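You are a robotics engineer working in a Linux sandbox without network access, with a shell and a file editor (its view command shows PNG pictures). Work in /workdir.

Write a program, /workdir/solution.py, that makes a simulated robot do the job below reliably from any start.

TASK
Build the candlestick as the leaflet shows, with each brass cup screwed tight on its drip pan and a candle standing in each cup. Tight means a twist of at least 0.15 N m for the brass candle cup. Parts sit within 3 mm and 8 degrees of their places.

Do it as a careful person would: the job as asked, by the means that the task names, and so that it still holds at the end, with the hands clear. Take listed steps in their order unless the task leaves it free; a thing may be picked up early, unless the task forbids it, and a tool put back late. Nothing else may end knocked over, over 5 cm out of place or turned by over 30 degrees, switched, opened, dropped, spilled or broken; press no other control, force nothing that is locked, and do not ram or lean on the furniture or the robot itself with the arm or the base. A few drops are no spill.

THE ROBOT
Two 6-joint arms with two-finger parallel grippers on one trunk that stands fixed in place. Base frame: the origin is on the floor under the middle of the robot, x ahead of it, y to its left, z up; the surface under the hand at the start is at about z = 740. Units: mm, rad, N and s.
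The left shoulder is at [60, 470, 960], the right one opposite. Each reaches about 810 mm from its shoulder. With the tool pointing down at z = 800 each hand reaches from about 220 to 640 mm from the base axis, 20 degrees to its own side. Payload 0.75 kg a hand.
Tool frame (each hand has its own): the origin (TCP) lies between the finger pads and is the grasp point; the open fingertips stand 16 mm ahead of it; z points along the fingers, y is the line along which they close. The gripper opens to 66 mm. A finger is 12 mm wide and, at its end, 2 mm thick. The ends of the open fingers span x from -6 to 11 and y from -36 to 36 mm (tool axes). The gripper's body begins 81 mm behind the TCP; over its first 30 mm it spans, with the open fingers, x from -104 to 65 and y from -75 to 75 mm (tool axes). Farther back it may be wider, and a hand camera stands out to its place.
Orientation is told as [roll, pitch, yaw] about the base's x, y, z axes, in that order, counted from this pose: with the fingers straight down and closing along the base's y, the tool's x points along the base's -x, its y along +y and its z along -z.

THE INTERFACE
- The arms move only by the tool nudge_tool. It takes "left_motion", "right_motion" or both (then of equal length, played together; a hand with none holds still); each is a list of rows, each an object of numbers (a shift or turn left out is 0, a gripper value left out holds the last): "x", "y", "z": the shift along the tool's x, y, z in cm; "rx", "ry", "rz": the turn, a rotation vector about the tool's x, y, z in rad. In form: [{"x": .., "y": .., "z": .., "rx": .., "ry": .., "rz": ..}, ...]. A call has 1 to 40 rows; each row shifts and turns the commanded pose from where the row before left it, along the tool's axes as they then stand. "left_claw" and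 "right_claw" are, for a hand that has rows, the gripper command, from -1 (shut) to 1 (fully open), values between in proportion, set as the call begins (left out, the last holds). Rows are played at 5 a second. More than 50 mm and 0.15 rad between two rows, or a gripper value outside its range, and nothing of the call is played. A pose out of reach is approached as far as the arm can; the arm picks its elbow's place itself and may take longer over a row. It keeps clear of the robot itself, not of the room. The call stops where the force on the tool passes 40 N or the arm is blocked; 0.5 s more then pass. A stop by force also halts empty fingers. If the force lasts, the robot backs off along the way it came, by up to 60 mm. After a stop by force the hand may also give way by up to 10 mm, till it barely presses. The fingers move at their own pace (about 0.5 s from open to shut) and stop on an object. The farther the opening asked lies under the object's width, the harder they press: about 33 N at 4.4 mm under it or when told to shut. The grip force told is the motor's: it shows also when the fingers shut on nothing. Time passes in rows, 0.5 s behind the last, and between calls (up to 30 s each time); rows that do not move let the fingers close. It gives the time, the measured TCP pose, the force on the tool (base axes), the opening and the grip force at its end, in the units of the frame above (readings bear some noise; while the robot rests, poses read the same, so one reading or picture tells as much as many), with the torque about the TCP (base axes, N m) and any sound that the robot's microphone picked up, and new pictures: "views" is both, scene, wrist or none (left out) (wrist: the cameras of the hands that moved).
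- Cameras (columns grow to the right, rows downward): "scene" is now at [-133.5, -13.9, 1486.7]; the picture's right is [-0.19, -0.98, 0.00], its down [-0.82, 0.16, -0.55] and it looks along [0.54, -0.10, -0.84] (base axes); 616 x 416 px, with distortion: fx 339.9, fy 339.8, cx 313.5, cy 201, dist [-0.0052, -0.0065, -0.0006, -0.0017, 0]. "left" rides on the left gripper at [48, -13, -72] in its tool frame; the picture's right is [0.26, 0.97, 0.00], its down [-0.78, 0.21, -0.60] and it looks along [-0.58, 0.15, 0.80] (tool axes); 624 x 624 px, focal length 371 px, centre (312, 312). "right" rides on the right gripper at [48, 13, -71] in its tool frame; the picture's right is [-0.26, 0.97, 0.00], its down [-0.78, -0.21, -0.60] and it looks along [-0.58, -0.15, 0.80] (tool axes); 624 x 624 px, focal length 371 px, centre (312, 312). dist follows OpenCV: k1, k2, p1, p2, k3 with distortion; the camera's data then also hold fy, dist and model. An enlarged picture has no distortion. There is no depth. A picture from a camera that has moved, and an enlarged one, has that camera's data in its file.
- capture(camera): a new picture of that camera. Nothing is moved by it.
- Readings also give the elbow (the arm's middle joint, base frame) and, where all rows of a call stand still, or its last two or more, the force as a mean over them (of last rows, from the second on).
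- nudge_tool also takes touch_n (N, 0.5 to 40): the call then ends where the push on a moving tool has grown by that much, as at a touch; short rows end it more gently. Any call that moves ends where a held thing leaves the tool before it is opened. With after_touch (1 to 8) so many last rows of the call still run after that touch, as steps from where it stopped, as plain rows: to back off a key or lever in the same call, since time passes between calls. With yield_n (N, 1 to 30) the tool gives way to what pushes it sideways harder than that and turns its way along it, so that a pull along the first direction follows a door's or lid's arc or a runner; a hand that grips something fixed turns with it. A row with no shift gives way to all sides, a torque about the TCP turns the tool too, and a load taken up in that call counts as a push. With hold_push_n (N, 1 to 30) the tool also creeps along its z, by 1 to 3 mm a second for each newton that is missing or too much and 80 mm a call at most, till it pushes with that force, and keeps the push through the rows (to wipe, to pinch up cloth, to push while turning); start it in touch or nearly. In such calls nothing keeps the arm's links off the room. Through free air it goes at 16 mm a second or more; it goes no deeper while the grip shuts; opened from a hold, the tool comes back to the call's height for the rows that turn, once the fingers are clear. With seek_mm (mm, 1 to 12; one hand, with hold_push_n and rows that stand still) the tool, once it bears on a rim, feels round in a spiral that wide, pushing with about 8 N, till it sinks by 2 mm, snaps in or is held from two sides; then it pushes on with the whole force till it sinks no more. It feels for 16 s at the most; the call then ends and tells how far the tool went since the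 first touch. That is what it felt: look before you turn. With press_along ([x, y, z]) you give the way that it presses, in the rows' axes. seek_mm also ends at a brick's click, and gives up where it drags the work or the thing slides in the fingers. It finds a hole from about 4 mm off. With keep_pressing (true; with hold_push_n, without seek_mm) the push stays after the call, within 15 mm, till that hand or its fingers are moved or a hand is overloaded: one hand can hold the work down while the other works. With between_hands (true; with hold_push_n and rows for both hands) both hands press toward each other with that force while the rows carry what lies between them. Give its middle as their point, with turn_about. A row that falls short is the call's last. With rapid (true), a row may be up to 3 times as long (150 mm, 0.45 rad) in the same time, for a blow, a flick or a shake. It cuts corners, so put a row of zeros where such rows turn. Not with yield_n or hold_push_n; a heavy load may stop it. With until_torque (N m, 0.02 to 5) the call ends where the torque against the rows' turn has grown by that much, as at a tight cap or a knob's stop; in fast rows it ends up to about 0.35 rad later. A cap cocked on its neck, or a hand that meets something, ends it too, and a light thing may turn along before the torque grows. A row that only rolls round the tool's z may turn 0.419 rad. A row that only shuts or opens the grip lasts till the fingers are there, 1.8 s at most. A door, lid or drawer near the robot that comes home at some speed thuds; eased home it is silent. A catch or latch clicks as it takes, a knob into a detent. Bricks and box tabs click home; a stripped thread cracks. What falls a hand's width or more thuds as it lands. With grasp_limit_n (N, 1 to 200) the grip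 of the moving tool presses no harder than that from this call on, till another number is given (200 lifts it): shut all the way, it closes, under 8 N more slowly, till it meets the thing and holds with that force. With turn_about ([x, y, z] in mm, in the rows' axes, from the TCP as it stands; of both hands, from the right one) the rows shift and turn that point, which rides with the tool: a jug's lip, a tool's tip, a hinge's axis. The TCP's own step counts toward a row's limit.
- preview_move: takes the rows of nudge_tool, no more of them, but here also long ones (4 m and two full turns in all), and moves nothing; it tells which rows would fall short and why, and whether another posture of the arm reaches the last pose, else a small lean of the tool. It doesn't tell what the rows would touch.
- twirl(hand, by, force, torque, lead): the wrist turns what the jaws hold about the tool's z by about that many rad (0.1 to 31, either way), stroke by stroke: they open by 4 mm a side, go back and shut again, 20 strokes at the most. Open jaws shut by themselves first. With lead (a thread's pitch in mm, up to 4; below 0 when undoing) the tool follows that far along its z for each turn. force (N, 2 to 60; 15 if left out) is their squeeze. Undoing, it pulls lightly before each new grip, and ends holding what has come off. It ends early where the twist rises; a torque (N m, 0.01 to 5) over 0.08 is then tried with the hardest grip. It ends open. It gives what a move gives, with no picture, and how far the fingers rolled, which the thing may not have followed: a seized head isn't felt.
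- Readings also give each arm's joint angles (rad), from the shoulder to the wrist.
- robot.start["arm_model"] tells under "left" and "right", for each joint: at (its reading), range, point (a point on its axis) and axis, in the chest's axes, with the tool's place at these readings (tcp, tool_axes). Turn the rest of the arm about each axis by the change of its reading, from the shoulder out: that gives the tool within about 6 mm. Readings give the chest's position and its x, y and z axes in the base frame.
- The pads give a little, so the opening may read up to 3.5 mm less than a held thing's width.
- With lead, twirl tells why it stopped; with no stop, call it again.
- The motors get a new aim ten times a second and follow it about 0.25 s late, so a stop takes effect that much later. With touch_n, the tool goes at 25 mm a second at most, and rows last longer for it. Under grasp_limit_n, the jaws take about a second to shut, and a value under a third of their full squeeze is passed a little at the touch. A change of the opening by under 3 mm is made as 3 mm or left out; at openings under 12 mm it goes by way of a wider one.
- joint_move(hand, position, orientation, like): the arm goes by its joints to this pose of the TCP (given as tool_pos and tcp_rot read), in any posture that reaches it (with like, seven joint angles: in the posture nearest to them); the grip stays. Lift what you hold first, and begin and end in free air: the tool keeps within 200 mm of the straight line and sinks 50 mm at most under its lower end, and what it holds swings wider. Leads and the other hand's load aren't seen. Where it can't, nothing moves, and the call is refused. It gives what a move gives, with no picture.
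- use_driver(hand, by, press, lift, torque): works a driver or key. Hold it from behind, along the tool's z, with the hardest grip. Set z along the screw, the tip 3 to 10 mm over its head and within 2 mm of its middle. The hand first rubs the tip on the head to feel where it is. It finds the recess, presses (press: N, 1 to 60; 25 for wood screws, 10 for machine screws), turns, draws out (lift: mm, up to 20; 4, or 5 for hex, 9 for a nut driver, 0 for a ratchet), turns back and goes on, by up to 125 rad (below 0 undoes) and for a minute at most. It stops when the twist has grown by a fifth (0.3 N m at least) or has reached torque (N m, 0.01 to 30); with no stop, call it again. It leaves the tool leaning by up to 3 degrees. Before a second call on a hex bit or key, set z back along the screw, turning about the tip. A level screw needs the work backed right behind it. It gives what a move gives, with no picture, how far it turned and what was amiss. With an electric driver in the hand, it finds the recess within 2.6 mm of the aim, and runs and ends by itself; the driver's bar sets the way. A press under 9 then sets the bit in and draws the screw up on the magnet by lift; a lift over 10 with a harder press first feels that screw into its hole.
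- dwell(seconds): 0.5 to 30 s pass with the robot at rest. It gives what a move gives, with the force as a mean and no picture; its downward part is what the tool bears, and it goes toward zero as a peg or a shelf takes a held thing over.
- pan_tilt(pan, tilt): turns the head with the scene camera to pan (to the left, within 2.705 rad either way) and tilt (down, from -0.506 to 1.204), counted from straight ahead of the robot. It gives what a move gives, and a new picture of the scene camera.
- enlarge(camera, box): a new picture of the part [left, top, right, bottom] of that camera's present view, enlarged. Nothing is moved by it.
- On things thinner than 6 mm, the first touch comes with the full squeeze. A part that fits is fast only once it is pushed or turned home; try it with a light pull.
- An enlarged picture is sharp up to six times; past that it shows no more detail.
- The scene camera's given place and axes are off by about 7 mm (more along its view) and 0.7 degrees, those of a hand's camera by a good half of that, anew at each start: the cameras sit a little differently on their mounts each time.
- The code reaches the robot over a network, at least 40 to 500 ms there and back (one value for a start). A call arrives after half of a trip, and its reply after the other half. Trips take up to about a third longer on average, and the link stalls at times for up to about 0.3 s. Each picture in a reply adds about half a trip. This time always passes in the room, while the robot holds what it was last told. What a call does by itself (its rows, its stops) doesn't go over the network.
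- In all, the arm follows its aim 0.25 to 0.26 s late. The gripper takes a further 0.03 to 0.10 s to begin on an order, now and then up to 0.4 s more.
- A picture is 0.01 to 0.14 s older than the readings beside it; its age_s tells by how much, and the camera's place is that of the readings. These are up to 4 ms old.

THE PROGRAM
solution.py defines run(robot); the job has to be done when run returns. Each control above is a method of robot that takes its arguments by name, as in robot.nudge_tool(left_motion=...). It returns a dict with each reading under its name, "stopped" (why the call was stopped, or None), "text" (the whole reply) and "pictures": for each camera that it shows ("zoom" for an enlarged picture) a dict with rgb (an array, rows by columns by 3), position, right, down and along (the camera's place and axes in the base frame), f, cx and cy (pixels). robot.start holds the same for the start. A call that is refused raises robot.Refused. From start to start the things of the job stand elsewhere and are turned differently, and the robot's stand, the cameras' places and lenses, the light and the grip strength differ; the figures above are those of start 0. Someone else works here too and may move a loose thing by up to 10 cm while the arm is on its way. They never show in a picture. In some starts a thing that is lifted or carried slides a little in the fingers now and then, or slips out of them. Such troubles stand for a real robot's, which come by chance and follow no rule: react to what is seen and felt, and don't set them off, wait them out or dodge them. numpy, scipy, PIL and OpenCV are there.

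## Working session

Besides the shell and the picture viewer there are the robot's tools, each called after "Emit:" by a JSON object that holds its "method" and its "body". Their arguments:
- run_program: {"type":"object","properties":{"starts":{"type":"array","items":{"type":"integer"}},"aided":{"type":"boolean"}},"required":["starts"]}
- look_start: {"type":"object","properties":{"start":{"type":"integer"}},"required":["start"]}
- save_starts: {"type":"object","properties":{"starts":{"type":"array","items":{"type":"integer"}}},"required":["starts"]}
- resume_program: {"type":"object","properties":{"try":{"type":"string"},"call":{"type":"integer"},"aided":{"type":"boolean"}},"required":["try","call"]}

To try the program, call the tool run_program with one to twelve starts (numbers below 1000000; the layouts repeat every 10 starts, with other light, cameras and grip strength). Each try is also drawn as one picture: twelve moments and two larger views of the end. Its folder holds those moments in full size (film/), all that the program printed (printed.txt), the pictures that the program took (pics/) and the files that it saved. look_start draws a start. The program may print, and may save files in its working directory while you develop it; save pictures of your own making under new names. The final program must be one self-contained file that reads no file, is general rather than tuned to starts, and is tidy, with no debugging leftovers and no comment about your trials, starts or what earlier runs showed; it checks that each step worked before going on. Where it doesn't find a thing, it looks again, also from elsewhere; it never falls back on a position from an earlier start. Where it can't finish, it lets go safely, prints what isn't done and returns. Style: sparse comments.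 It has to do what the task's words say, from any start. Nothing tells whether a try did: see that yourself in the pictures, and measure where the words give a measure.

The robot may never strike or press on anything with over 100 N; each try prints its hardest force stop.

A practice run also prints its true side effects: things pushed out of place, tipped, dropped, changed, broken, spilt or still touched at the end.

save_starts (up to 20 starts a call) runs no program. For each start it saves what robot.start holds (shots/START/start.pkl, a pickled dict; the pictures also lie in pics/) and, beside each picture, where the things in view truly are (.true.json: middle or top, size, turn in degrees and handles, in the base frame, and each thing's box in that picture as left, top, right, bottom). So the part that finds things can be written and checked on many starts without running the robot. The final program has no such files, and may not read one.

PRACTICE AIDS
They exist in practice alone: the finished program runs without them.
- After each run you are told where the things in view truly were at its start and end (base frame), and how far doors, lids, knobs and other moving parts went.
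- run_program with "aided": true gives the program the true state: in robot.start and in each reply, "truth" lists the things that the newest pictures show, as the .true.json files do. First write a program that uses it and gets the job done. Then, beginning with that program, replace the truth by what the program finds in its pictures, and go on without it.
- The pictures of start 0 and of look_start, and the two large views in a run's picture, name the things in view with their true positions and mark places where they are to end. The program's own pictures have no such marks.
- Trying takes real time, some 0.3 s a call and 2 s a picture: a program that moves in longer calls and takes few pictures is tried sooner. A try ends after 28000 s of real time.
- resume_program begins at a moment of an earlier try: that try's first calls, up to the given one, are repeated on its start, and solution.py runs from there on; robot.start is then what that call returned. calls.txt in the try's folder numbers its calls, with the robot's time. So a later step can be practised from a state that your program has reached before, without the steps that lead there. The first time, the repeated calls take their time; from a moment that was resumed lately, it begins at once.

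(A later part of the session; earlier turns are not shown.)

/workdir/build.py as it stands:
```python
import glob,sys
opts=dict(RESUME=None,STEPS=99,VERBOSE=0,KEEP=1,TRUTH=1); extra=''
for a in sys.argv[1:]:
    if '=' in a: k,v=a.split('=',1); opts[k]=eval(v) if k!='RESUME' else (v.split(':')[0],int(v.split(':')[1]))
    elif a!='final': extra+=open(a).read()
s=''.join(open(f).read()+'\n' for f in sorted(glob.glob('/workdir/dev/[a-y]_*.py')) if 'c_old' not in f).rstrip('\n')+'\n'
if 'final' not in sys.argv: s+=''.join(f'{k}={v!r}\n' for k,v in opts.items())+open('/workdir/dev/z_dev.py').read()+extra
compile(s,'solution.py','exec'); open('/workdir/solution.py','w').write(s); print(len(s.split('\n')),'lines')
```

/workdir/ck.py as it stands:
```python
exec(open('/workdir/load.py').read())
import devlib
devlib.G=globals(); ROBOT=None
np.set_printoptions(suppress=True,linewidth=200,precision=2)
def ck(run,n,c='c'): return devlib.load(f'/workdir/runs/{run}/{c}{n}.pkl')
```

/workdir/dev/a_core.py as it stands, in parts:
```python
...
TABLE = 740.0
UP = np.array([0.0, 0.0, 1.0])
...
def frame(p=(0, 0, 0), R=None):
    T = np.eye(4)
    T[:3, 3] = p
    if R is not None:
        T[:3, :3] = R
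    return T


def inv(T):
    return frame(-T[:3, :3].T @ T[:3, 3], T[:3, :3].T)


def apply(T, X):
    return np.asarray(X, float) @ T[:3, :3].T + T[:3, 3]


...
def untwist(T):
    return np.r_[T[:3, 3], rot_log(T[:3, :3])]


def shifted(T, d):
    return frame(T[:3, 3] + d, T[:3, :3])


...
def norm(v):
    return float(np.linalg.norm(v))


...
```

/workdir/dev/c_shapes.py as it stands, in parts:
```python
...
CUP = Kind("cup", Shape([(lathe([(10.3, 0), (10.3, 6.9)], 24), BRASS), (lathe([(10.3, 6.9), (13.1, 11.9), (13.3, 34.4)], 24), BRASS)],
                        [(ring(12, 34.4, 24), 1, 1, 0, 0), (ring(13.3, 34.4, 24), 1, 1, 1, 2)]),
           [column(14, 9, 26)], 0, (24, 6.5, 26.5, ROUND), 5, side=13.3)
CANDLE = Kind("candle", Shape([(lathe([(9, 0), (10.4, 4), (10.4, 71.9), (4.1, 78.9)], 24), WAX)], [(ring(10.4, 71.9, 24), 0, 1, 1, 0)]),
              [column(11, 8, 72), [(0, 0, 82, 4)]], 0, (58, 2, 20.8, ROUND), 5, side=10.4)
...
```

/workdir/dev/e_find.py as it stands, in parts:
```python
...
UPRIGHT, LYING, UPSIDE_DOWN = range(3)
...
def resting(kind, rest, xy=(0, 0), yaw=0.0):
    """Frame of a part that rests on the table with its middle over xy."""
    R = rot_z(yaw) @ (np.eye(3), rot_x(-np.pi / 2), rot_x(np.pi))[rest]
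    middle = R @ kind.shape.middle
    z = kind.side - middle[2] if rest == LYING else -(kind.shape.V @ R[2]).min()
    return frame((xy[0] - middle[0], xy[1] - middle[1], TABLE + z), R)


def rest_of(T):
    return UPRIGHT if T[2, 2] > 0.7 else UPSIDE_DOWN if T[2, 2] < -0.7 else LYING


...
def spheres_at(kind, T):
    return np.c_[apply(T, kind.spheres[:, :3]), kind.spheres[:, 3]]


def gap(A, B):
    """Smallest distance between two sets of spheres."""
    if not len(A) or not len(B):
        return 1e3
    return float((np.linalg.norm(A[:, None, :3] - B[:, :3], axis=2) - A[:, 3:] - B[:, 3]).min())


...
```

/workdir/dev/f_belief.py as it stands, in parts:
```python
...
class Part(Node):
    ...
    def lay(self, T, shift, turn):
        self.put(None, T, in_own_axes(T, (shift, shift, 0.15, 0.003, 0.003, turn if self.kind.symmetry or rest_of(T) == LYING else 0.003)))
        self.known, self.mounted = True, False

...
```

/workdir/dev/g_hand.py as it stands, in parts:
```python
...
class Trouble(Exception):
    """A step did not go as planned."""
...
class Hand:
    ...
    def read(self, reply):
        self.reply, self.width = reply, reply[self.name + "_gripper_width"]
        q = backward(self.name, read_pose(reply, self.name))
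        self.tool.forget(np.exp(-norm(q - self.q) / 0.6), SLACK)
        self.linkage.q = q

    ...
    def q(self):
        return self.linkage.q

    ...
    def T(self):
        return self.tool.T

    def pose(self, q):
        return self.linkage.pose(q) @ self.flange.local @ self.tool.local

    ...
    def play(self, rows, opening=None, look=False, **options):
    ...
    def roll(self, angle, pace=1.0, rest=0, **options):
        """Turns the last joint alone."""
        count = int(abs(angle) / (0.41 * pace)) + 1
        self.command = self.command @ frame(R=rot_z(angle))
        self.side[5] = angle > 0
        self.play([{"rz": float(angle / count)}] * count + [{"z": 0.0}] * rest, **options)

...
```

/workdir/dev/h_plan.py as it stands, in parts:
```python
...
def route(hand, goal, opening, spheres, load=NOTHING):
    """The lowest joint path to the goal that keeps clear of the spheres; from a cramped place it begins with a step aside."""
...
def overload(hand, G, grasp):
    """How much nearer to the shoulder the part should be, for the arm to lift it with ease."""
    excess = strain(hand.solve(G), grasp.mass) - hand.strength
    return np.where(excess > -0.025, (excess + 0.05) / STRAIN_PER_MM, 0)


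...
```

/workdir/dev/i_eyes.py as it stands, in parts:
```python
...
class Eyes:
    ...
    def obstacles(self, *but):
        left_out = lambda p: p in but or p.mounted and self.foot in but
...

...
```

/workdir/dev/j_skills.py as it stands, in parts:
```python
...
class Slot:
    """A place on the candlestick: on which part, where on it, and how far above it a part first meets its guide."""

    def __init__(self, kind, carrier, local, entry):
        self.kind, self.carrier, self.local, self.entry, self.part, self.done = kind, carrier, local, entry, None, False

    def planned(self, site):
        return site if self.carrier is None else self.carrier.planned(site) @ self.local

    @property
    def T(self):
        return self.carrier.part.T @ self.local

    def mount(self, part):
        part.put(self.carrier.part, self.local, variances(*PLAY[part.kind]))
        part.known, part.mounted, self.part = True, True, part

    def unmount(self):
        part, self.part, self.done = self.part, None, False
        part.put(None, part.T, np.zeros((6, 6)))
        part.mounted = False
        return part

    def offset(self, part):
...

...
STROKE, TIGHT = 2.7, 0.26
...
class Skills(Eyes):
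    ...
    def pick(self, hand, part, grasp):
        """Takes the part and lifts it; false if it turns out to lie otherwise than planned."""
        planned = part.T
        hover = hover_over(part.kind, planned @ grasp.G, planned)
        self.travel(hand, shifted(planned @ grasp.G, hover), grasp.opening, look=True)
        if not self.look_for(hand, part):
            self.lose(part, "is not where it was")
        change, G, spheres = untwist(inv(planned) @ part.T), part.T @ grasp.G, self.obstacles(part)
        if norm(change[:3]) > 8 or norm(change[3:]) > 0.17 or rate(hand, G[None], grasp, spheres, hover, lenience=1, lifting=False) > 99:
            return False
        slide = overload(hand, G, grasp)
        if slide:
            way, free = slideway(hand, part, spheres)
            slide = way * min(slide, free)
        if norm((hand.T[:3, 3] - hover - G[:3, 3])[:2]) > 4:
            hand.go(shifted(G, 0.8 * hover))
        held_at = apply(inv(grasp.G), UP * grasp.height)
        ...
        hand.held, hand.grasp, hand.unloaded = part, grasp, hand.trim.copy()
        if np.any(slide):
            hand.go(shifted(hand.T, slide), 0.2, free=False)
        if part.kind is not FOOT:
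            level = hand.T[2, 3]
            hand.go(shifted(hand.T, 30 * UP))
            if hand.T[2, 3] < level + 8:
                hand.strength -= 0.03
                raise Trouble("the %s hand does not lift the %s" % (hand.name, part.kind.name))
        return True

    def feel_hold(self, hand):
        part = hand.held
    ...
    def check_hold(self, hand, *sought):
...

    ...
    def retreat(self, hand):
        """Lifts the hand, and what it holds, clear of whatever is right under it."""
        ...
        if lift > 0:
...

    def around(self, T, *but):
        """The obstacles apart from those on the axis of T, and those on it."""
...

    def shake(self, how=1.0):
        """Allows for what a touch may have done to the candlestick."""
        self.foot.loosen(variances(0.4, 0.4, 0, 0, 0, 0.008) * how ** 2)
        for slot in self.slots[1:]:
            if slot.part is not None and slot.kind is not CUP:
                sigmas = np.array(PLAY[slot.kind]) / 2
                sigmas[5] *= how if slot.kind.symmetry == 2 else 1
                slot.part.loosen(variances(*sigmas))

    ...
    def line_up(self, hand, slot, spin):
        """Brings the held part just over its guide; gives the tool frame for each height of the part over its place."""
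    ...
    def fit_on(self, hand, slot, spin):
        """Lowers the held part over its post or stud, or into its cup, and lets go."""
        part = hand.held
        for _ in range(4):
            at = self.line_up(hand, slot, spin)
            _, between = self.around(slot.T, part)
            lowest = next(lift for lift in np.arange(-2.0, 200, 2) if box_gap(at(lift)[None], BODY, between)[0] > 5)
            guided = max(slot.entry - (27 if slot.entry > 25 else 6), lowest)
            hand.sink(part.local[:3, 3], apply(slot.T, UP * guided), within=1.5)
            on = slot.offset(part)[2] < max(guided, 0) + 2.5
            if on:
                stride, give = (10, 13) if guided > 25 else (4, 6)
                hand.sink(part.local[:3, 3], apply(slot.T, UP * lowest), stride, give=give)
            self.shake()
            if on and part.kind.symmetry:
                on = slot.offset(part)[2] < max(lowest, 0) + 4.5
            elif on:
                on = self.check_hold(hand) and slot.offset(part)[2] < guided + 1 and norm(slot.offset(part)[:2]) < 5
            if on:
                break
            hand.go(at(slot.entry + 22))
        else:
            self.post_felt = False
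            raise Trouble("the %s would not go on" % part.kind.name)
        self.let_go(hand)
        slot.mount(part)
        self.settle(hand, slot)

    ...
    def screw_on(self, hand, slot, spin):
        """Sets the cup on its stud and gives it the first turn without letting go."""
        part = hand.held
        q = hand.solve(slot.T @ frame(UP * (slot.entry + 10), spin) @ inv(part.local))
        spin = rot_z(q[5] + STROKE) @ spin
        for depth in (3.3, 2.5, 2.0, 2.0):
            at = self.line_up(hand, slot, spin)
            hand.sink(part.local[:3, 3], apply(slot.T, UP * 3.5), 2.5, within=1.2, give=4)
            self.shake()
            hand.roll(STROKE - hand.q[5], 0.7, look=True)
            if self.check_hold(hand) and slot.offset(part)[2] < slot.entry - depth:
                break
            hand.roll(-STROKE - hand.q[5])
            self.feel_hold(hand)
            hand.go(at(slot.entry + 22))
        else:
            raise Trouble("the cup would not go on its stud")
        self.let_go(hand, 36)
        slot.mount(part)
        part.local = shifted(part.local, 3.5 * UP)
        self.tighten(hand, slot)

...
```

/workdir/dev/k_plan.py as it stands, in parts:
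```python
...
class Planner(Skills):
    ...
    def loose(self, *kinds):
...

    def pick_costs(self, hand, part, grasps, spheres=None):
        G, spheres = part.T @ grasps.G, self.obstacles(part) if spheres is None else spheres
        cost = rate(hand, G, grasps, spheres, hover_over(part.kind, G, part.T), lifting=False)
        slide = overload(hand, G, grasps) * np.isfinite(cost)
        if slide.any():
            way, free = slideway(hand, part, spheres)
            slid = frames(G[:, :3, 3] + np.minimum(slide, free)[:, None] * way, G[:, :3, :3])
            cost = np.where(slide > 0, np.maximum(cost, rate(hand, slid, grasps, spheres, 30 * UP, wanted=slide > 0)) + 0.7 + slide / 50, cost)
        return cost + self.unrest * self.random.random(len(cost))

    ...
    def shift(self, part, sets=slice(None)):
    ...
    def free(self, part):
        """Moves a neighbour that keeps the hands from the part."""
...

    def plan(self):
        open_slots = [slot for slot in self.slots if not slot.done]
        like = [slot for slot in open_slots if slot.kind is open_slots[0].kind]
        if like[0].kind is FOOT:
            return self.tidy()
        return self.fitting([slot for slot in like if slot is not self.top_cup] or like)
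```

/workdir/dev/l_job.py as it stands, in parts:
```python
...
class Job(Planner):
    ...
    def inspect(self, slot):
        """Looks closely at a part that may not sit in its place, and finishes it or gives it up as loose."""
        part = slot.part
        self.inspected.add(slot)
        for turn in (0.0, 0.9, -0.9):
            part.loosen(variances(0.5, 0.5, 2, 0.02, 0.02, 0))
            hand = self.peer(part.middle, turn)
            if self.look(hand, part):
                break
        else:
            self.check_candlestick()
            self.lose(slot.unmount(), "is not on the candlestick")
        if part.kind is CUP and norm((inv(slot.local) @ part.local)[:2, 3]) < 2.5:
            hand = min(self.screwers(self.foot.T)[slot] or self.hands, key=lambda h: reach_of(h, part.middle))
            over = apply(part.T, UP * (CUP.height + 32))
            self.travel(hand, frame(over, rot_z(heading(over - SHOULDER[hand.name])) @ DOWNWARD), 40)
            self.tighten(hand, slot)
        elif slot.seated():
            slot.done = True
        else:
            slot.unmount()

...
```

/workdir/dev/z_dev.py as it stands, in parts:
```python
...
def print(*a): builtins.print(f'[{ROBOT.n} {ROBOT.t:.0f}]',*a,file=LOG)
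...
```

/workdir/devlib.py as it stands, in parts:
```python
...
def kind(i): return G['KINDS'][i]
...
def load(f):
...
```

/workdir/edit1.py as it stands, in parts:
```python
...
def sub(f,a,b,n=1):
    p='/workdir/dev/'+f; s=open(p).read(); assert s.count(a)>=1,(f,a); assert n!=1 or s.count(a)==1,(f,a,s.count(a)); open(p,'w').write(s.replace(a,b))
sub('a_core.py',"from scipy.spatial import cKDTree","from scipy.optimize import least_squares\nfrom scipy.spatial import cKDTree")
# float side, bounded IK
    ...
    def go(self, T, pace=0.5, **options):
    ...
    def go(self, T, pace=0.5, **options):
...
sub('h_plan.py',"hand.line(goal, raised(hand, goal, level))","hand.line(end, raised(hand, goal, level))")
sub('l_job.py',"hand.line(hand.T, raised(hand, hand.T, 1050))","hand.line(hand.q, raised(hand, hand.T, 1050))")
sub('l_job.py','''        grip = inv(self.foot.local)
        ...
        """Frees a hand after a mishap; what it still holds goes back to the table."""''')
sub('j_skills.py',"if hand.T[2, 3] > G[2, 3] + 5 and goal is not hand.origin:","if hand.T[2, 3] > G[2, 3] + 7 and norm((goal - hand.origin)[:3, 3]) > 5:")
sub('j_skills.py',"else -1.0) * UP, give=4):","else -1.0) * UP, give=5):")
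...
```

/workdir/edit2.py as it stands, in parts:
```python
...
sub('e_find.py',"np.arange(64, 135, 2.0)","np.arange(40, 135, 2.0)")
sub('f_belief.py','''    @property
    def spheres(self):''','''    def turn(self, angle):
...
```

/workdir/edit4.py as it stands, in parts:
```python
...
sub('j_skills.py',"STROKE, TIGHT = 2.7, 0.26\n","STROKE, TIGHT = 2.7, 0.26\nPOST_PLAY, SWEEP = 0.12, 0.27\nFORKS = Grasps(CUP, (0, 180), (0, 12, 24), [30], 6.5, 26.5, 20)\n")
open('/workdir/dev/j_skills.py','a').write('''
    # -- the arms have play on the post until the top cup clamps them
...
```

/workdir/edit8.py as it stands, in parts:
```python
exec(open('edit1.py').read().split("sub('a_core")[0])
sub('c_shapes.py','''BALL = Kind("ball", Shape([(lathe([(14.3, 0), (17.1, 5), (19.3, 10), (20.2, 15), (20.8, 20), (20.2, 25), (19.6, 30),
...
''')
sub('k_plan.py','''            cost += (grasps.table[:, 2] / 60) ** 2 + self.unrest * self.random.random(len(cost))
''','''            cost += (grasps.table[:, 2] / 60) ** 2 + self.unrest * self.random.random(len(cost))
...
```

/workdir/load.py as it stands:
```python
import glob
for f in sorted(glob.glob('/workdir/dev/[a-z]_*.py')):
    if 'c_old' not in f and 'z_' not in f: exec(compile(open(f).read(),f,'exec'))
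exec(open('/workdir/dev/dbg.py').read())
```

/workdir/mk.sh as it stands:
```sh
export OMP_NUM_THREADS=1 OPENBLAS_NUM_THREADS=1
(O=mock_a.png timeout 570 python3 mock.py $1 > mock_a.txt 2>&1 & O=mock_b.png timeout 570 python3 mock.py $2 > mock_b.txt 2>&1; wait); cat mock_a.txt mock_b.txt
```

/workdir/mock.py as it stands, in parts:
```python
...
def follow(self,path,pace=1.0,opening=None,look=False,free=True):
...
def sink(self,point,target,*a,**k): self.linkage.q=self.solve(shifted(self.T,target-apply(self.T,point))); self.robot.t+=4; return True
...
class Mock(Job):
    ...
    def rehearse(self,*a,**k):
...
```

Emit:
{"method": "run_program", "body": {"starts": [43,46]}}

```text
start 43: the program ran to its end; ended at 1618 s after 853 calls; force stops 5, the hardest at 56 N; side effects: none; picture: runs/036_start43/film.png
truly, at the start (base frame, mm): candlestick foot middle [556.0, -15.0, 819.0], turned -78.0 degrees; iron ball middle [733.0, -261.0, 760.0], turned -75.0 degrees; long candle arm middle [374.0, -46.0, 769.0], turned -120.0 degrees; brass spacer middle [706.0, -192.0, 757.0], turned -45.0 degrees; short candle arm middle [671.0, 298.0, 767.0], turned -63.0 degrees; drip pan middle [439.0, 322.0, 745.0], turned 0.0 degrees; beeswax candle middle [515.0, -213.0, 779.0], turned 179.0 degrees; drip pan middle [563.0, 179.0, 745.0], turned -101.0 degrees; beeswax candle middle [395.0, -310.0, 779.0], turned -133.0 degrees; drip pan middle [366.0, 149.0, 745.0], turned 158.0 degrees; beeswax candle middle [696.0, -86.0, 779.0], turned -50.0 degrees; drip pan middle [471.0, 135.0, 745.0], turned -168.0 degrees; beeswax candle middle [480.0, -372.0, 779.0], turned -12.0 degrees; drip pan middle [552.0, 310.0, 745.0], turned -112.0 degrees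; beeswax candle middle [567.0, -325.0, 779.0], turned -45.0 degrees; brass candle cup middle [454.0, -264.0, 753.0], turned -176.0 degrees
truly, at the end (base frame, mm): candlestick foot middle [348.0, -119.0, 819.0], turned -114.0 degrees; iron ball middle [348.0, -119.0, 782.0], turned -115.0 degrees; long candle arm middle [348.0, -119.0, 800.0], turned -25.0 degrees; brass spacer middle [348.0, -119.0, 835.0], turned 66.0 degrees; short candle arm middle [348.0, -119.0, 857.0], turned -120.0 degrees; drip pan middle [307.0, -190.0, 870.0], turned 102.0 degrees; beeswax candle middle [515.0, -213.0, 779.0], turned 179.0 degrees; drip pan middle [454.0, -169.0, 821.0], turned -158.0 degrees; beeswax candle middle [395.0, -310.0, 779.0], turned -133.0 degrees; drip pan middle [348.0, -119.0, 889.0], turned 135.0 degrees; beeswax candle middle [696.0, -86.0, 779.0], turned -50.0 degrees; drip pan middle [242.0, -69.0, 821.0], turned -178.0 degrees; beeswax candle middle [480.0, -372.0, 779.0], turned -12.0 degrees; drip pan middle [389.0, -48.0, 869.0], turned -5.0 degrees; beeswax candle middle [567.0, -325.0, 779.0], turned -45.0 degrees; brass candle cup middle [389.0, -48.0, 884.0], turned -18.0 degrees
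Trying again: the cup slipped out of the fingers.
Trying again: the candlestick is not where it was.
Trying again: the right hand was stopped: stopped in row 10 (right hand): the force on the tool passed its limit at 56 N (the readings are from after the stop); the commanded pose is now the measured one.
Trying again: the right hand was stopped: stopped in row 29 (right hand): the force on the tool passed its limit at 42 N (the readings are from after the stop); the commanded pose is now the measured one.
Trying again: the right hand was stopped: stopped in row 3 (right hand): the force on the tool passed its limit at 47 N (the readings are from after the stop); the commanded pose is now the measured one.
Trying again: the right hand was stopped: stopped in row 19 (right hand): the force on the tool passed its limit at 42 N (the readings are from after the stop); the commanded pose is now the measured one.
Trying again: the right hand was stopped: stopped in row 3 (right hand): the force on the tool passed its limit at 40 N (the readings are from after the stop); the commanded pose is now the measured one.
Trying again: something lies where the cup was to go.
Trying again: the cup is not where it was.
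Trying again: no way is found to go on.
Trying again: no way is found to go on.
Trying again: no way is found to go on.
Trying again: no way is found to go on.
Trying again: no way is found to go on.
Trying again: no way is found to go on.
Trying again: no way is found to go on.
Trying again: no way is found to go on.
Trying again: no way is found to go on.
Trying again: no way is found to go on.
Stopping: no way is found to go on.
Not done: cup, cup, candle, candle, candle, candle, candle.

start 46: the program ran to its end; ended at 1821 s after 945 calls; force stops 0; side effects: none; picture: runs/036_start46/film.png
truly, at the start (base frame, mm): candlestick foot middle [513.0, 58.0, 819.0], turned -8.0 degrees; iron ball middle [389.0, -83.0, 760.0], turned -83.0 degrees; long candle arm middle [344.0, 152.0, 769.0], turned -89.0 degrees; brass spacer middle [284.0, -216.0, 757.0], turned -99.0 degrees; short candle arm middle [569.0, 194.0, 767.0], turned -161.0 degrees; drip pan middle [556.0, 456.0, 745.0], turned -173.0 degrees; beeswax candle middle [421.0, 253.0, 779.0], turned -108.0 degrees; drip pan middle [557.0, 329.0, 745.0], turned 64.0 degrees; beeswax candle middle [517.0, -75.0, 779.0], turned -142.0 degrees; drip pan middle [292.0, 337.0, 745.0], turned -94.0 degrees; beeswax candle middle [653.0, -142.0, 779.0], turned -84.0 degrees; drip pan middle [650.0, 330.0, 745.0], turned -106.0 degrees; beeswax candle middle [713.0, -192.0, 779.0], turned 12.0 degrees; drip pan middle [459.0, 333.0, 745.0], turned -131.0 degrees; beeswax candle middle [293.0, -166.0, 779.0], turned -11.0 degrees; brass candle cup middle [398.0, 101.0, 753.0], turned 169.0 degrees
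truly, at the end (base frame, mm): candlestick foot middle [362.0, 56.0, 819.0], turned 7.0 degrees; iron ball middle [362.0, 56.0, 782.0], turned -173.0 degrees; long candle arm middle [362.0, 56.0, 800.0], turned -172.0 degrees; brass spacer middle [362.0, 56.0, 835.0], turned -170.0 degrees; short candle arm middle [362.0, 56.0, 856.0], turned -83.0 degrees; drip pan middle [246.0, 40.0, 821.0], turned -119.0 degrees; beeswax candle middle [372.0, -26.0, 921.0], turned -85.0 degrees; drip pan middle [479.0, 72.0, 821.0], turned 46.0 degrees; beeswax candle middle [245.0, 40.0, 873.0], turned 166.0 degrees; drip pan middle [362.0, 55.0, 889.0], turned 171.0 degrees; beeswax candle middle [352.0, 138.0, 921.0], turned -17.0 degrees; drip pan middle [352.0, 137.0, 869.0], turned -172.0 degrees; beeswax candle middle [362.0, 57.0, 941.0], turned 5.0 degrees; drip pan middle [372.0, -26.0, 869.0], turned -109.0 degrees; beeswax candle middle [479.0, 72.0, 873.0], turned -64.0 degrees; brass candle cup middle [352.0, 137.0, 884.0], turned -18.0 degrees
The candlestick is built.
```

```bash
cd /workdir; ls runs/036_start43 | head; ls runs/036_start43/pics | wc -l; ls runs/036_start43/pics | tail -3; sed -n '1,4p;600,603p' runs/036_start43/calls.txt | cut -c1-400; wc runs/036_start43/calls.txt; cat runs/036_start43/pics/$(ls runs/036_start43/pics | grep json | sed -n 100p) | head -c 900
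```

```text
calls.txt
film
film.png
pics
printed.txt
solution.py
440
909_zoom.png
910_zoom.json
910_zoom.png
1 3.8 s nudge_tool
2 6.3 s nudge_tool
3 7.5 s pan_tilt
4 7.6 s enlarge
600 1108.9 s enlarge
601 1109.1 s enlarge
602 1119.1 s nudge_tool
603 1120.4 s nudge_tool
  853  3412 19528 runs/036_start43/calls.txt
{"position": [500.2, -46.6, 922.5], "right": [0.8211, -0.5681, 0.0552], "down": [-0.4813, -0.6371, 0.602], "along": [-0.3069, -0.5209, -0.7966], "f": 371.1, "cx": 312.0, "cy": 312.0, "age_s": 0.113}
```

View /workdir/runs/036_start43/film.png

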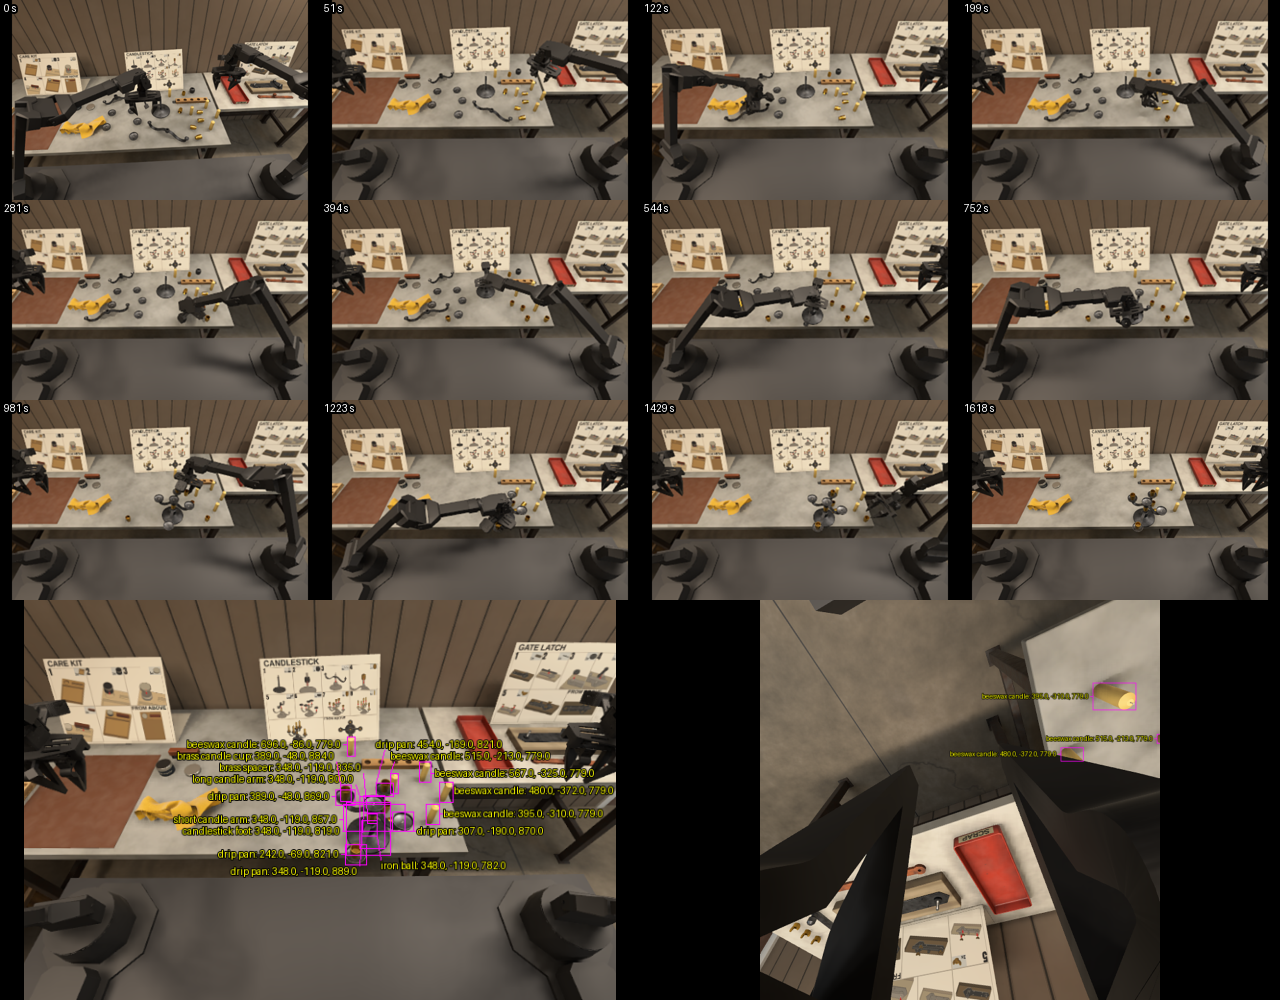

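```bash
cd /workdir; ls runs/036_start43/pics | grep png | tr '\n' ' ' | sed 's/.png//g; s/_right/r/g; s/_left/l/g; s/_zoom/z/g' | cut -c1-3000 | tr ' ' '\n' | tail -135 | tr '\n' ' '; grep -n "enlarge" runs/036_start43/calls.txt | awk '{print $2}' | tr '\n' ' '
```

```text
490l 500l 502l 515l 517l 519l 526l 529l 545l 547l 550r 558r 561r 572r 575r 576r 585r 587r 596r 599r 600r 603r 605r 607r 609r 613r 615r 621r 627r 634r 636z 637z 638z 639z 640z 641z 642r 644r 646z 647z 648z 649z 650z 651z 652l 663l 665l 674l 676l 683l 692l 702l 711l 714r 723r 732r 733r 742r 744r 756r 758r 762r 767r 771r 779r 781r 783r 790r 798r 800r 801r 809r 810r 812r 822r 824r 830r 836r 840r 852r 856z 857z 858z 859z 860z 861z 862z 863z 864z 865z 866z 867z 868z 869z 870z 871z 872z 873z 874z 875z 876z 877z 878z 879z 880z 881z 882z 883z 884z 885z 886z 888z 889z 890z 891z 892z 893z 894z 895z 896z 897z 898z 899z 900z 901z 902z 903z 904z 905z 906z 907z 908z 909z 910z  7.6 7.8 8.0 8.2 8.3 8.5 1086.0 1086.2 1086.4 1086.6 1086.8 1087.0 1108.2 1108.4 1108.6 1108.8 1108.9 1109.1 1559.3 1559.5 1559.7 1559.8 1560.0 1560.2 1566.0 1566.1 1566.3 1566.5 1566.7 1566.8 1572.6 1572.7 1572.9 1573.1 1573.3 1573.5 1579.2 1579.4 1579.6 1579.8 1580.0 1580.1 1586.8 1587.0 1587.2 1587.3 1587.5 1587.7 1594.3 1594.4 1594.6 1594.8 1595.0 1595.2 1601.7 1601.9 1602.1 1602.3 1602.5 1602.6 1609.3 1609.5 1609.7 1609.8 1610.0 1610.2 1616.6 1616.8 1617.0 1617.1 1617.3 1617.5 
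```

```bash
cd /workdir/runs/036_start43/pics; python3 ../../../mont.py 5 0.5 {603,605,607,609,613,615,621,627,634,642,644,714,723,732,733,742,744,756,758,762}_right.png; mv m.png /workdir/m.png
```

```text
(no output)
```

View /workdir/m.png

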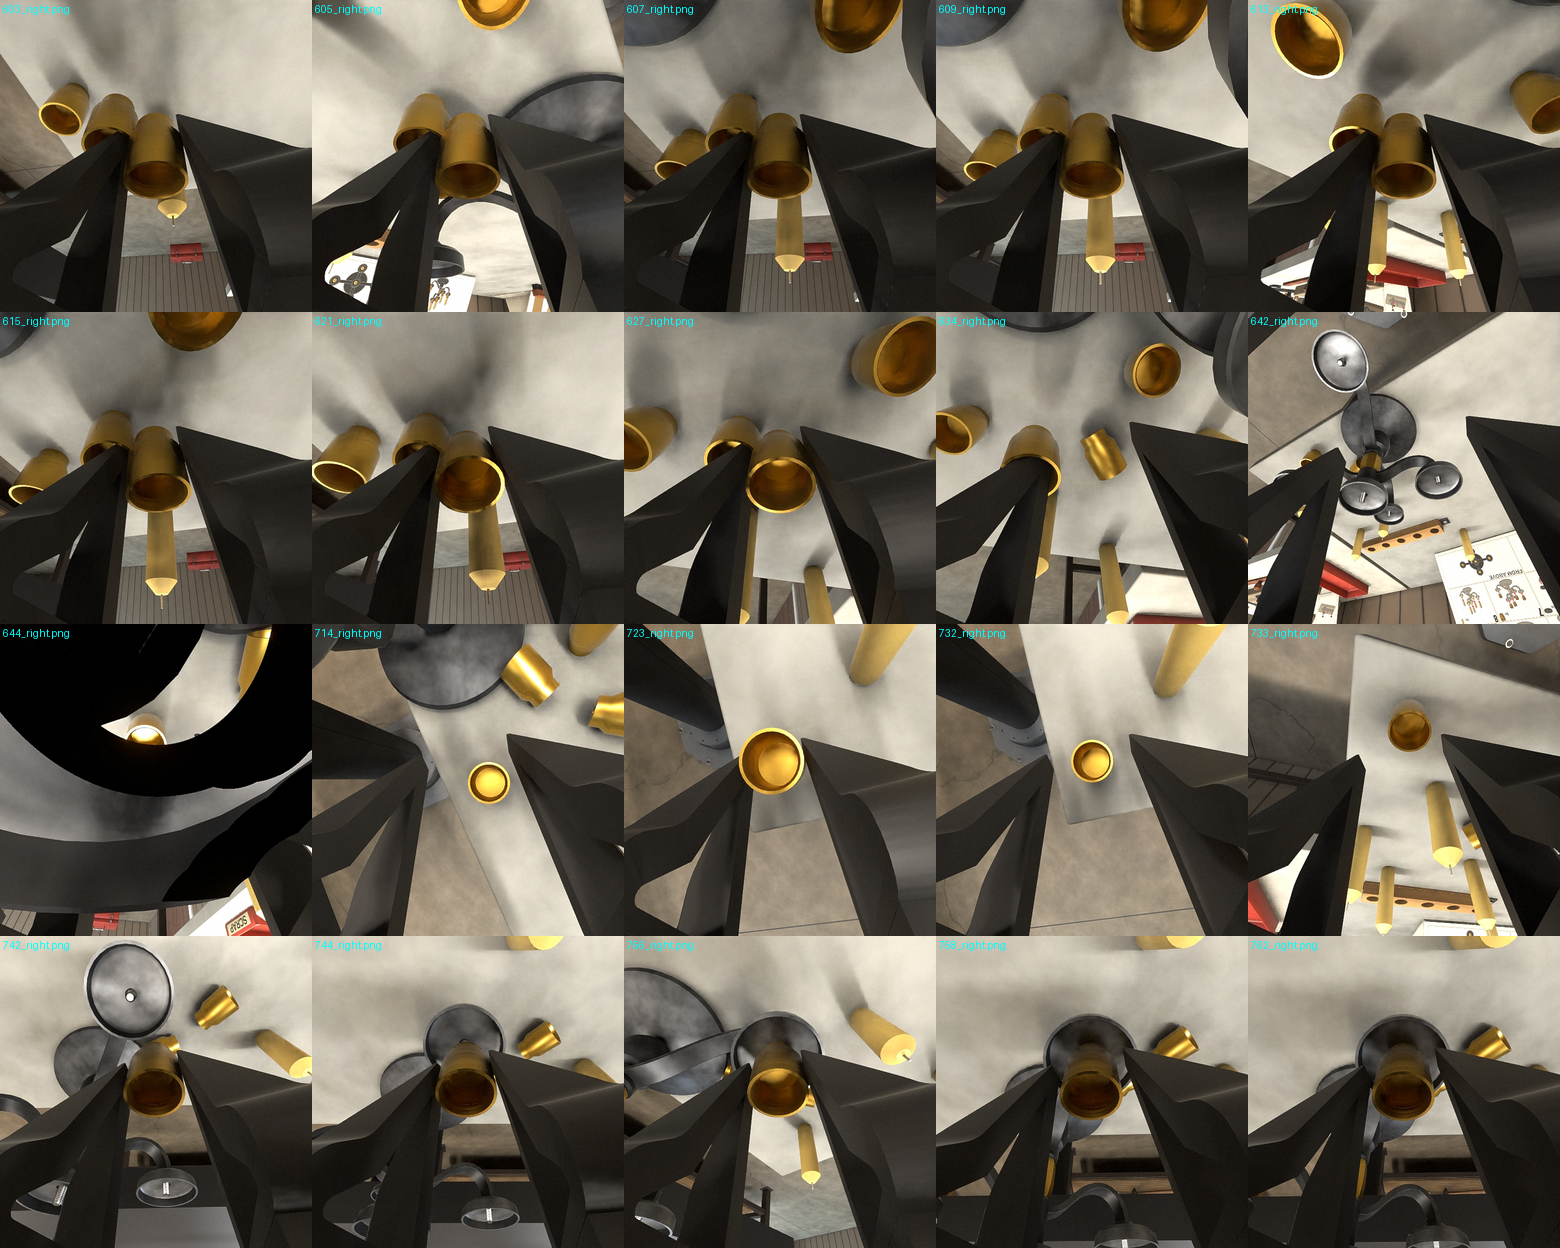

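```bash
cd /workdir/runs/036_start43/pics; python3 ../../../mont.py 5 0.5 {550,558,561,572,575,576,585,587,596,599,600,603}_right.png 639_zoom.png 649_zoom.png; mv m.png /workdir/m.png; awk '$1>=510 && $1<=575' ../calls.txt | tr '\n' ';' | sed 's/ s nudge_tool//g'; for n in 550 558 561 572 575 576 585 587 596 599 600 603 605 607 609 613 615 621 627 634 644; do python3 -c "
import json;j=json.load(open('${n}_right.json'));print($n,j['position'],j['along'])"; done
```

```text
510 921.2;511 922.7;512 929.9;513 932.0;514 933.4;515 934.9;516 936.1;517 937.3;518 938.6;519 939.8;520 941.0;521 942.3;522 943.5;523 944.7;524 946.0;525 950.4;526 954.0;527 955.4;528 959.0;529 964.0;530 965.6;531 966.8;532 968.0;533 969.3;534 970.7;535 972.1;536 980.8;537 983.6;538 985.5;539 986.9;540 988.4;541 989.8;542 991.0;543 992.3;544 993.5;545 994.7;546 995.9;547 997.2;548 1001.6;549 1005.4;550 1006.9;551 1008.5;552 1009.1 s capture;553 1010.6;554 1019.4;555 1021.9;556 1023.2;557 1029.9;558 1031.2;559 1038.4;560 1039.5;561 1040.9;562 1042.1;563 1043.3;564 1048.4;565 1049.7;566 1054.0;567 1055.9;568 1057.1;569 1058.4;570 1059.6;571 1060.8;572 1063.1;573 1065.5;574 1066.7;575 1068.0;550 [280.4, -361.2, 883.0] [0.5853, 0.1265, -0.8009]
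558 [488.7, -96.1, 955.3] [-0.5622, -0.0816, -0.8229]
561 [521.2, -86.0, 938.7] [-0.5664, -0.0762, -0.8206]
572 [500.2, -46.6, 922.5] [-0.3069, -0.5209, -0.7966]
575 [370.5, -158.8, 1031.7] [0.5609, 0.2339, -0.7942]
576 [412.0, -181.3, 883.5] [-0.1165, -0.6032, -0.789]
585 [494.0, -96.9, 946.2] [-0.5845, -0.0779, -0.8077]
587 [523.8, -85.9, 943.4] [-0.5718, -0.0627, -0.818]
596 [521.3, -67.9, 931.5] [-0.3304, -0.4877, -0.8081]
599 [505.8, -112.8, 965.5] [-0.4932, -0.0369, -0.8692]
600 [505.8, -112.9, 965.5] [-0.4931, -0.0369, -0.8692]
603 [402.9, -180.7, 881.9] [-0.0798, -0.73, -0.6788]
605 [332.9, -254.7, 862.4] [0.4837, 0.5294, -0.697]
607 [416.2, -158.2, 850.8] [-0.1179, -0.7375, -0.6651]
609 [417.5, -159.2, 850.3] [-0.1193, -0.7363, -0.666]
613 [332.8, -198.4, 861.8] [0.5921, -0.4772, -0.6494]
615 [426.6, -166.3, 842.1] [-0.1486, -0.7362, -0.6602]
621 [412.8, -183.2, 842.4] [-0.1308, -0.7348, -0.6655]
627 [382.3, -189.7, 856.8] [0.2059, -0.4927, -0.8454]
634 [388.8, -182.2, 888.5] [0.2393, -0.4862, -0.8404]
644 [320.2, -190.6, 883.3] [0.183, -0.5912, -0.7854]
```

View /workdir/m.png

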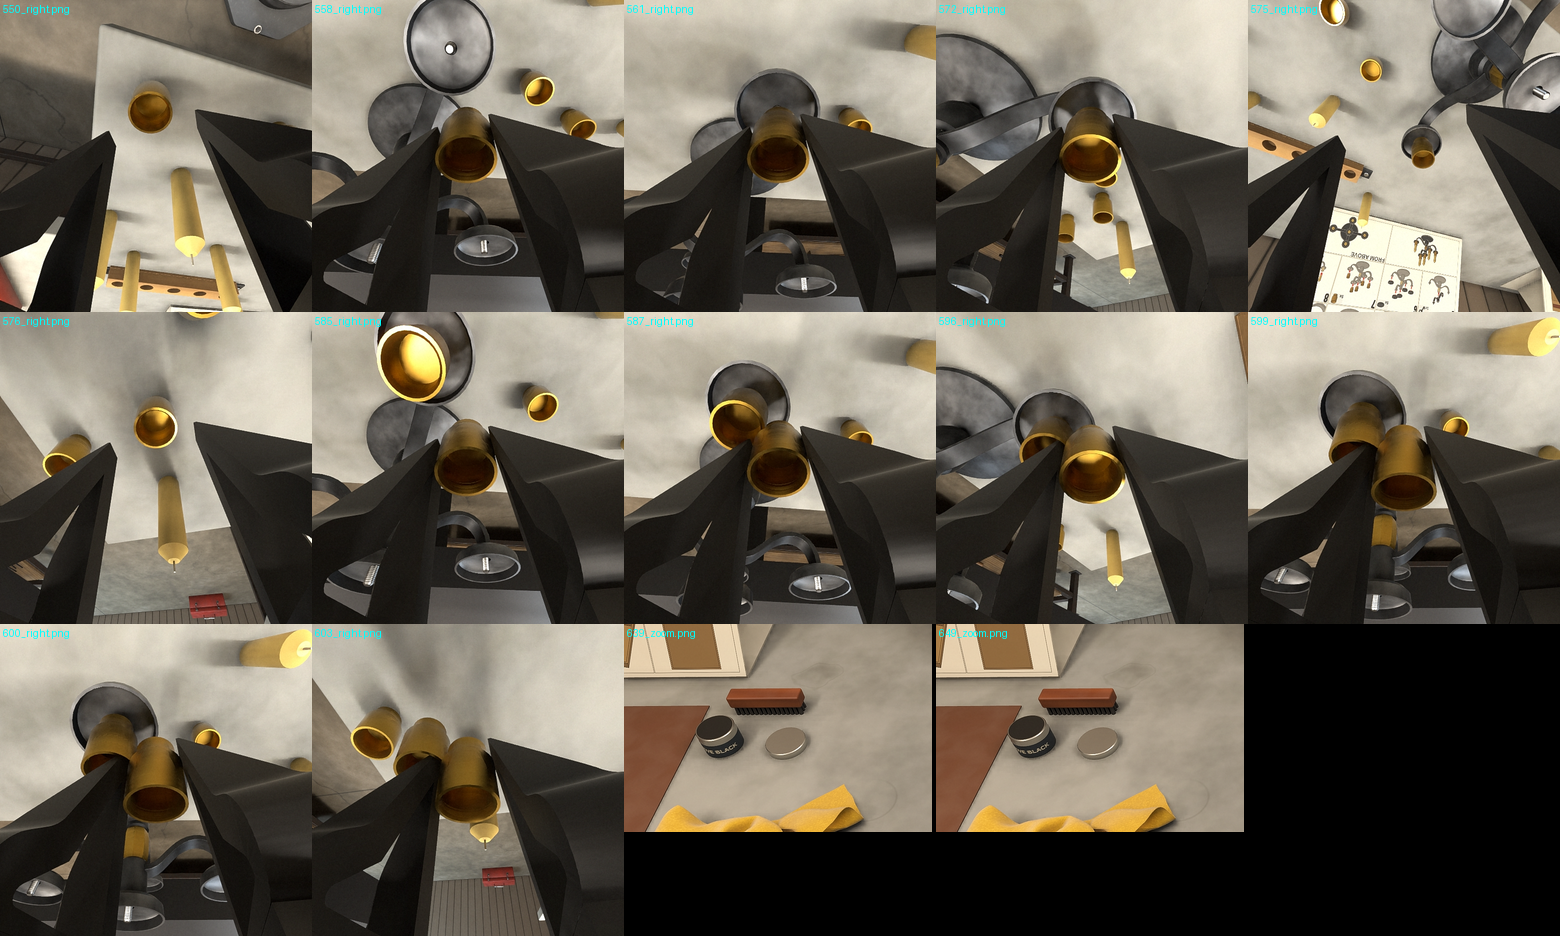

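```bash
cd /workdir; cat > edit9.py <<'E'
exec(open('edit1.py').read().split("sub('a_core")[0])
s=open('dev/j_skills.py').read()
a=s.index("        for depth in (3.3"); b=s.index("        else:\n            raise Trouble(\"the cup would not go on its stud\")")
s=s[:a]+'''        for attempt in range(4):
            at = self.line_up(hand, slot, spin)
            entered = hand.sink(part.local[:3, 3], apply(slot.T, UP * (slot.entry - 4)), 2.5, within=1.2, give=7)
            if entered:
                hand.sink(part.local[:3, 3], apply(slot.T, UP * 3.5), 2.5, within=1.2, give=3)
            self.shake()
            if entered or attempt or slot.offset(part)[2] < slot.entry - 2:
                hand.roll(STROKE - hand.q[5], 0.7, look=True)
                if self.check_hold(hand) and slot.offset(part)[2] < slot.entry - 1.2:
                    break
            hand.go(shifted(hand.T, UP * (slot.entry + 22 - slot.offset(part)[2])), 0.3)
'''+s[b:]
open('dev/j_skills.py','w').write(s)
sub('j_skills.py',"            at = self.line_up(hand, slot, spin)\n            entered","            self.line_up(hand, slot, spin)\n            entered")
sub('l_job.py',"if part.kind is CUP and norm((inv(slot.local) @ part.local)[:2, 3]) < 2.5:","if part.kind is CUP and rest_of(part.T) == UPRIGHT and norm(slot.offset(part)[:2]) < 9:")
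sub('f_belief.py','''    @property
    def middle(self):''','''    @property
    def perched(self):
        """Whether a loose part is caught on the candlestick."""
        return self.middle[2] > TABLE + self.kind.height / 2 + 18

    @property
    def middle(self):''')
sub('j_skills.py','''        change, G, spheres = untwist(inv(planned) @ part.T), part.T @ grasp.G, self.obstacles(part)
''','''        change, G, spheres, perched = untwist(inv(planned) @ part.T), part.T @ grasp.G, self.beside(part), part.perched
''')
sub('j_skills.py','''                raise Trouble("the %s hand does not lift the %s" % (hand.name, part.kind.name))
''','''                raise Trouble("the %s hand does not lift the %s" % (hand.name, part.kind.name))
        if perched:
            self.retreat(hand)
''')
sub('j_skills.py','''    def shake(self''','''    def beside(self, part):
        return self.around(part.T, part)[0] if part.perched else self.obstacles(part)

    def shake(self''')
sub('k_plan.py',"G, spheres = part.T @ grasps.G, self.obstacles(part) if spheres is None else spheres","G, spheres = part.T @ grasps.G, self.beside(part) if spheres is None else spheres")
sub('k_plan.py','''    def plan(self):
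''','''    def plan(self):
        for part in self.loose():
            if part.perched:
                return self.shift(part) or self.free(part)
''')
E
python3 edit9.py; grep -n "overload(hand, G" dev/*.py; sed -n '/def screw_on/,/def tighten/p' dev/j_skills.py
```

```text
dev/h_plan.py:200:def overload(hand, G, grasp):
dev/j_skills.py:112:        slide = overload(hand, G, grasp)
dev/k_plan.py:41:        slide = overload(hand, G, grasps) * np.isfinite(cost)
dev/k_plan.py:264:                    slide = overload(hand, G, grasps) * unit((SHOULDER[hand.name] - part.middle) * (1, 1, 0))
    def screw_on(self, hand, slot, spin):
        """Sets the cup on its stud and gives it the first turn without letting go."""
        part = hand.held
        q = hand.solve(slot.T @ frame(UP * (slot.entry + 10), spin) @ inv(part.local))
        spin = rot_z(q[5] + STROKE) @ spin
        for attempt in range(4):
            self.line_up(hand, slot, spin)
            entered = hand.sink(part.local[:3, 3], apply(slot.T, UP * (slot.entry - 4)), 2.5, within=1.2, give=7)
            if entered:
                hand.sink(part.local[:3, 3], apply(slot.T, UP * 3.5), 2.5, within=1.2, give=3)
            self.shake()
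            if entered or attempt or slot.offset(part)[2] < slot.entry - 2:
                hand.roll(STROKE - hand.q[5], 0.7, look=True)
                if self.check_hold(hand) and slot.offset(part)[2] < slot.entry - 1.2:
                    break
            hand.go(shifted(hand.T, UP * (slot.entry + 22 - slot.offset(part)[2])), 0.3)
        else:
            raise Trouble("the cup would not go on its stud")
        self.let_go(hand, 36)
        slot.mount(part)
        part.local = shifted(part.local, 3.5 * UP)
        self.tighten(hand, slot)

    def tighten(self, hand, slot):
```

```bash
cd /workdir; python3 - <<'E'
exec(open('edit1.py').read().split("sub('a_core")[0])
sub('j_skills.py',"        slide = overload(hand, G, grasp)\n","        slide = 0 if perched else overload(hand, G, grasp)\n")
E
for f in runs/0{1,2,3}*/log.txt; do awk -v f=$f '/PICK/{n++} /slipped out/{print f, "pick#" n, $0}' $f; done | sed 's/runs.//; s/.log.txt//; s/Trying again: the//; s/slipped out of the fingers.//' | cut -c1-80
```

```text
021_start6 pick#28 [920 1686]  cup 
027_start11 pick#28 [652 1161]  pan 
027_start11 pick#33 [820 1474]  cup 
027_start15 pick#15 [254 662]  long arm 
027_start15 pick#23 [488 1168]  pan 
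027_start16 pick#15 [363 686]  pan 
027_start17 pick#14 [238 543]  ball 
027_start18 pick#8 [132 329]  cup 
027_start19 pick#3 [60 171]  cup 
031_start21 pick#5 [96 231]  spacer 
031_start21 pick#8 [129 293]  cup 
031_start25 pick#7 [132 335]  cup 
031_start25 pick#17 [325 709]  spacer 
035_start30 pick#6 [113 274]  cup 
035_start30 pick#14 [197 456]  ball 
035_start31 pick#7 [121 296]  cup 
035_start31 pick#12 [202 448]  cup 
035_start31 pick#24 [477 945]  pan 
035_start31 pick#26 [517 1011]  pan 
035_start36 pick#24 [711 1497]  cup 
035_start36 pick#97 [2265 4949]  cup 
035_start38 pick#1 [31 102]  long arm 
```

```bash
cd /workdir; cat > x_inject.py <<'E'
# practice only: drop the first candle on purpose, to exercise the recovery
MODE=int(abs(hash(os.getcwd()))%2) if not os.getcwd()[-1].isdigit() else int(os.getcwd()[-1])%2
DONE=[]
def drop(h):
    DONE.append(1); print('INJECT',MODE,h.held.middle); o=h.opening
    h.play([{"z":0.0}]*4,40); h.play([{"z":0.0}]*3,0)
    raise Trouble('the hand was stopped: dropped on purpose')
_fit=Skills.fit_on
def fit_on(job,h,slot,spin):
    if slot.kind is CANDLE and not DONE:
        if MODE:
            load=spheres_at(CANDLE,h.held.local); goal=slot.T@frame(UP*(slot.entry+22),spin)@inv(h.held.local)
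            path=route(h,goal,h.width,job.obstacles(h.held),load); X=h.pose(path)[:,:3,3]
            d=np.linalg.norm((X-X[0])[:,:2],axis=1); h.follow(path[:int(np.argmax(d>0.3*d[-1]))+1],0.8)
        drop(h)
    return _fit(job,h,slot,spin)
Skills.fit_on=fit_on
E
./mk.sh "3" "16" | cut -c1-200; python3 build.py STEPS=200 x_inject.py
```

```text
3 OK 32 site [360. -25.] cpu 27 sim 1670 lee 0.03 215 - 202 201 - - 206 - 210 100
16 OK 28 site [315.  25.] cpu 19 sim 1555 lee -0.03 160 146 148 - - 147 148 76
2739 lines
```

```bash
cd /workdir; cat > x18.py <<'E'
exec(open('ck.py').read())
import re,time
rng=np.random.default_rng(1)
for run in ('035_start30','035_start32','035_start35','035_start39'):
    L=open(f'runs/{run}/log.txt',errors='ignore').read()
    n=int(re.findall(r'\[(\d+) \d+\] PICK \w+ candle',L)[-5]); out=[]
    for k in range(8):
        job=ck(run,n); job.post_felt=True
        p=job.loose(CANDLE)[k%5]; X=p.middle[:2]
        for _ in range(99):
            xy=(X+rng.normal(0,35,2)) if k<5 else job.foot.middle[:2]+rng.normal(0,90,2)
            T=resting(CANDLE,LYING,xy,rng.uniform(0,6.3))
            if gap(spheres_at(CANDLE,T),job.obstacles(p))>-1 and xy[0]>270: break
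        p.lay(T,1,.02); t=time.time(); c=job.rehearse(job.site); out.append(f'{xy.round()} {c:.0f}/{time.time()-t:.0f}s')
    print(run,job.foot.middle[:2].round(),*out,sep=' | ',flush=True)
E
OMP_NUM_THREADS=1 timeout 550 python3 x18.py
```

```text
035_start30 | [328. -53.] | [ 536. -105.] 37/1s | [ 443. -189.] 24/0s | [ 398. -247.] 24/0s | [ 362. -312.] 24/0s | [ 508. -347.] 36/1s | [303.  64.] 29/0s | [317. 138.] 39/1s | [294. 131.] 25/0sTraceback (most recent call last):
  File "/workdir/x18.py", line 8, in <module>
    job=ck(run,n); job.post_felt=True
  File "<string>", line 5, in ck
  File "/workdir/devlib.py", line 15, in load
    o=pickle.load(open(f,'rb')); job=o[0] if isinstance(o,tuple) else o
                  ~~~~^^^^^^^^
FileNotFoundError: [Errno 2] No such file or directory: '/workdir/runs/035_start32/c885.pkl'
```

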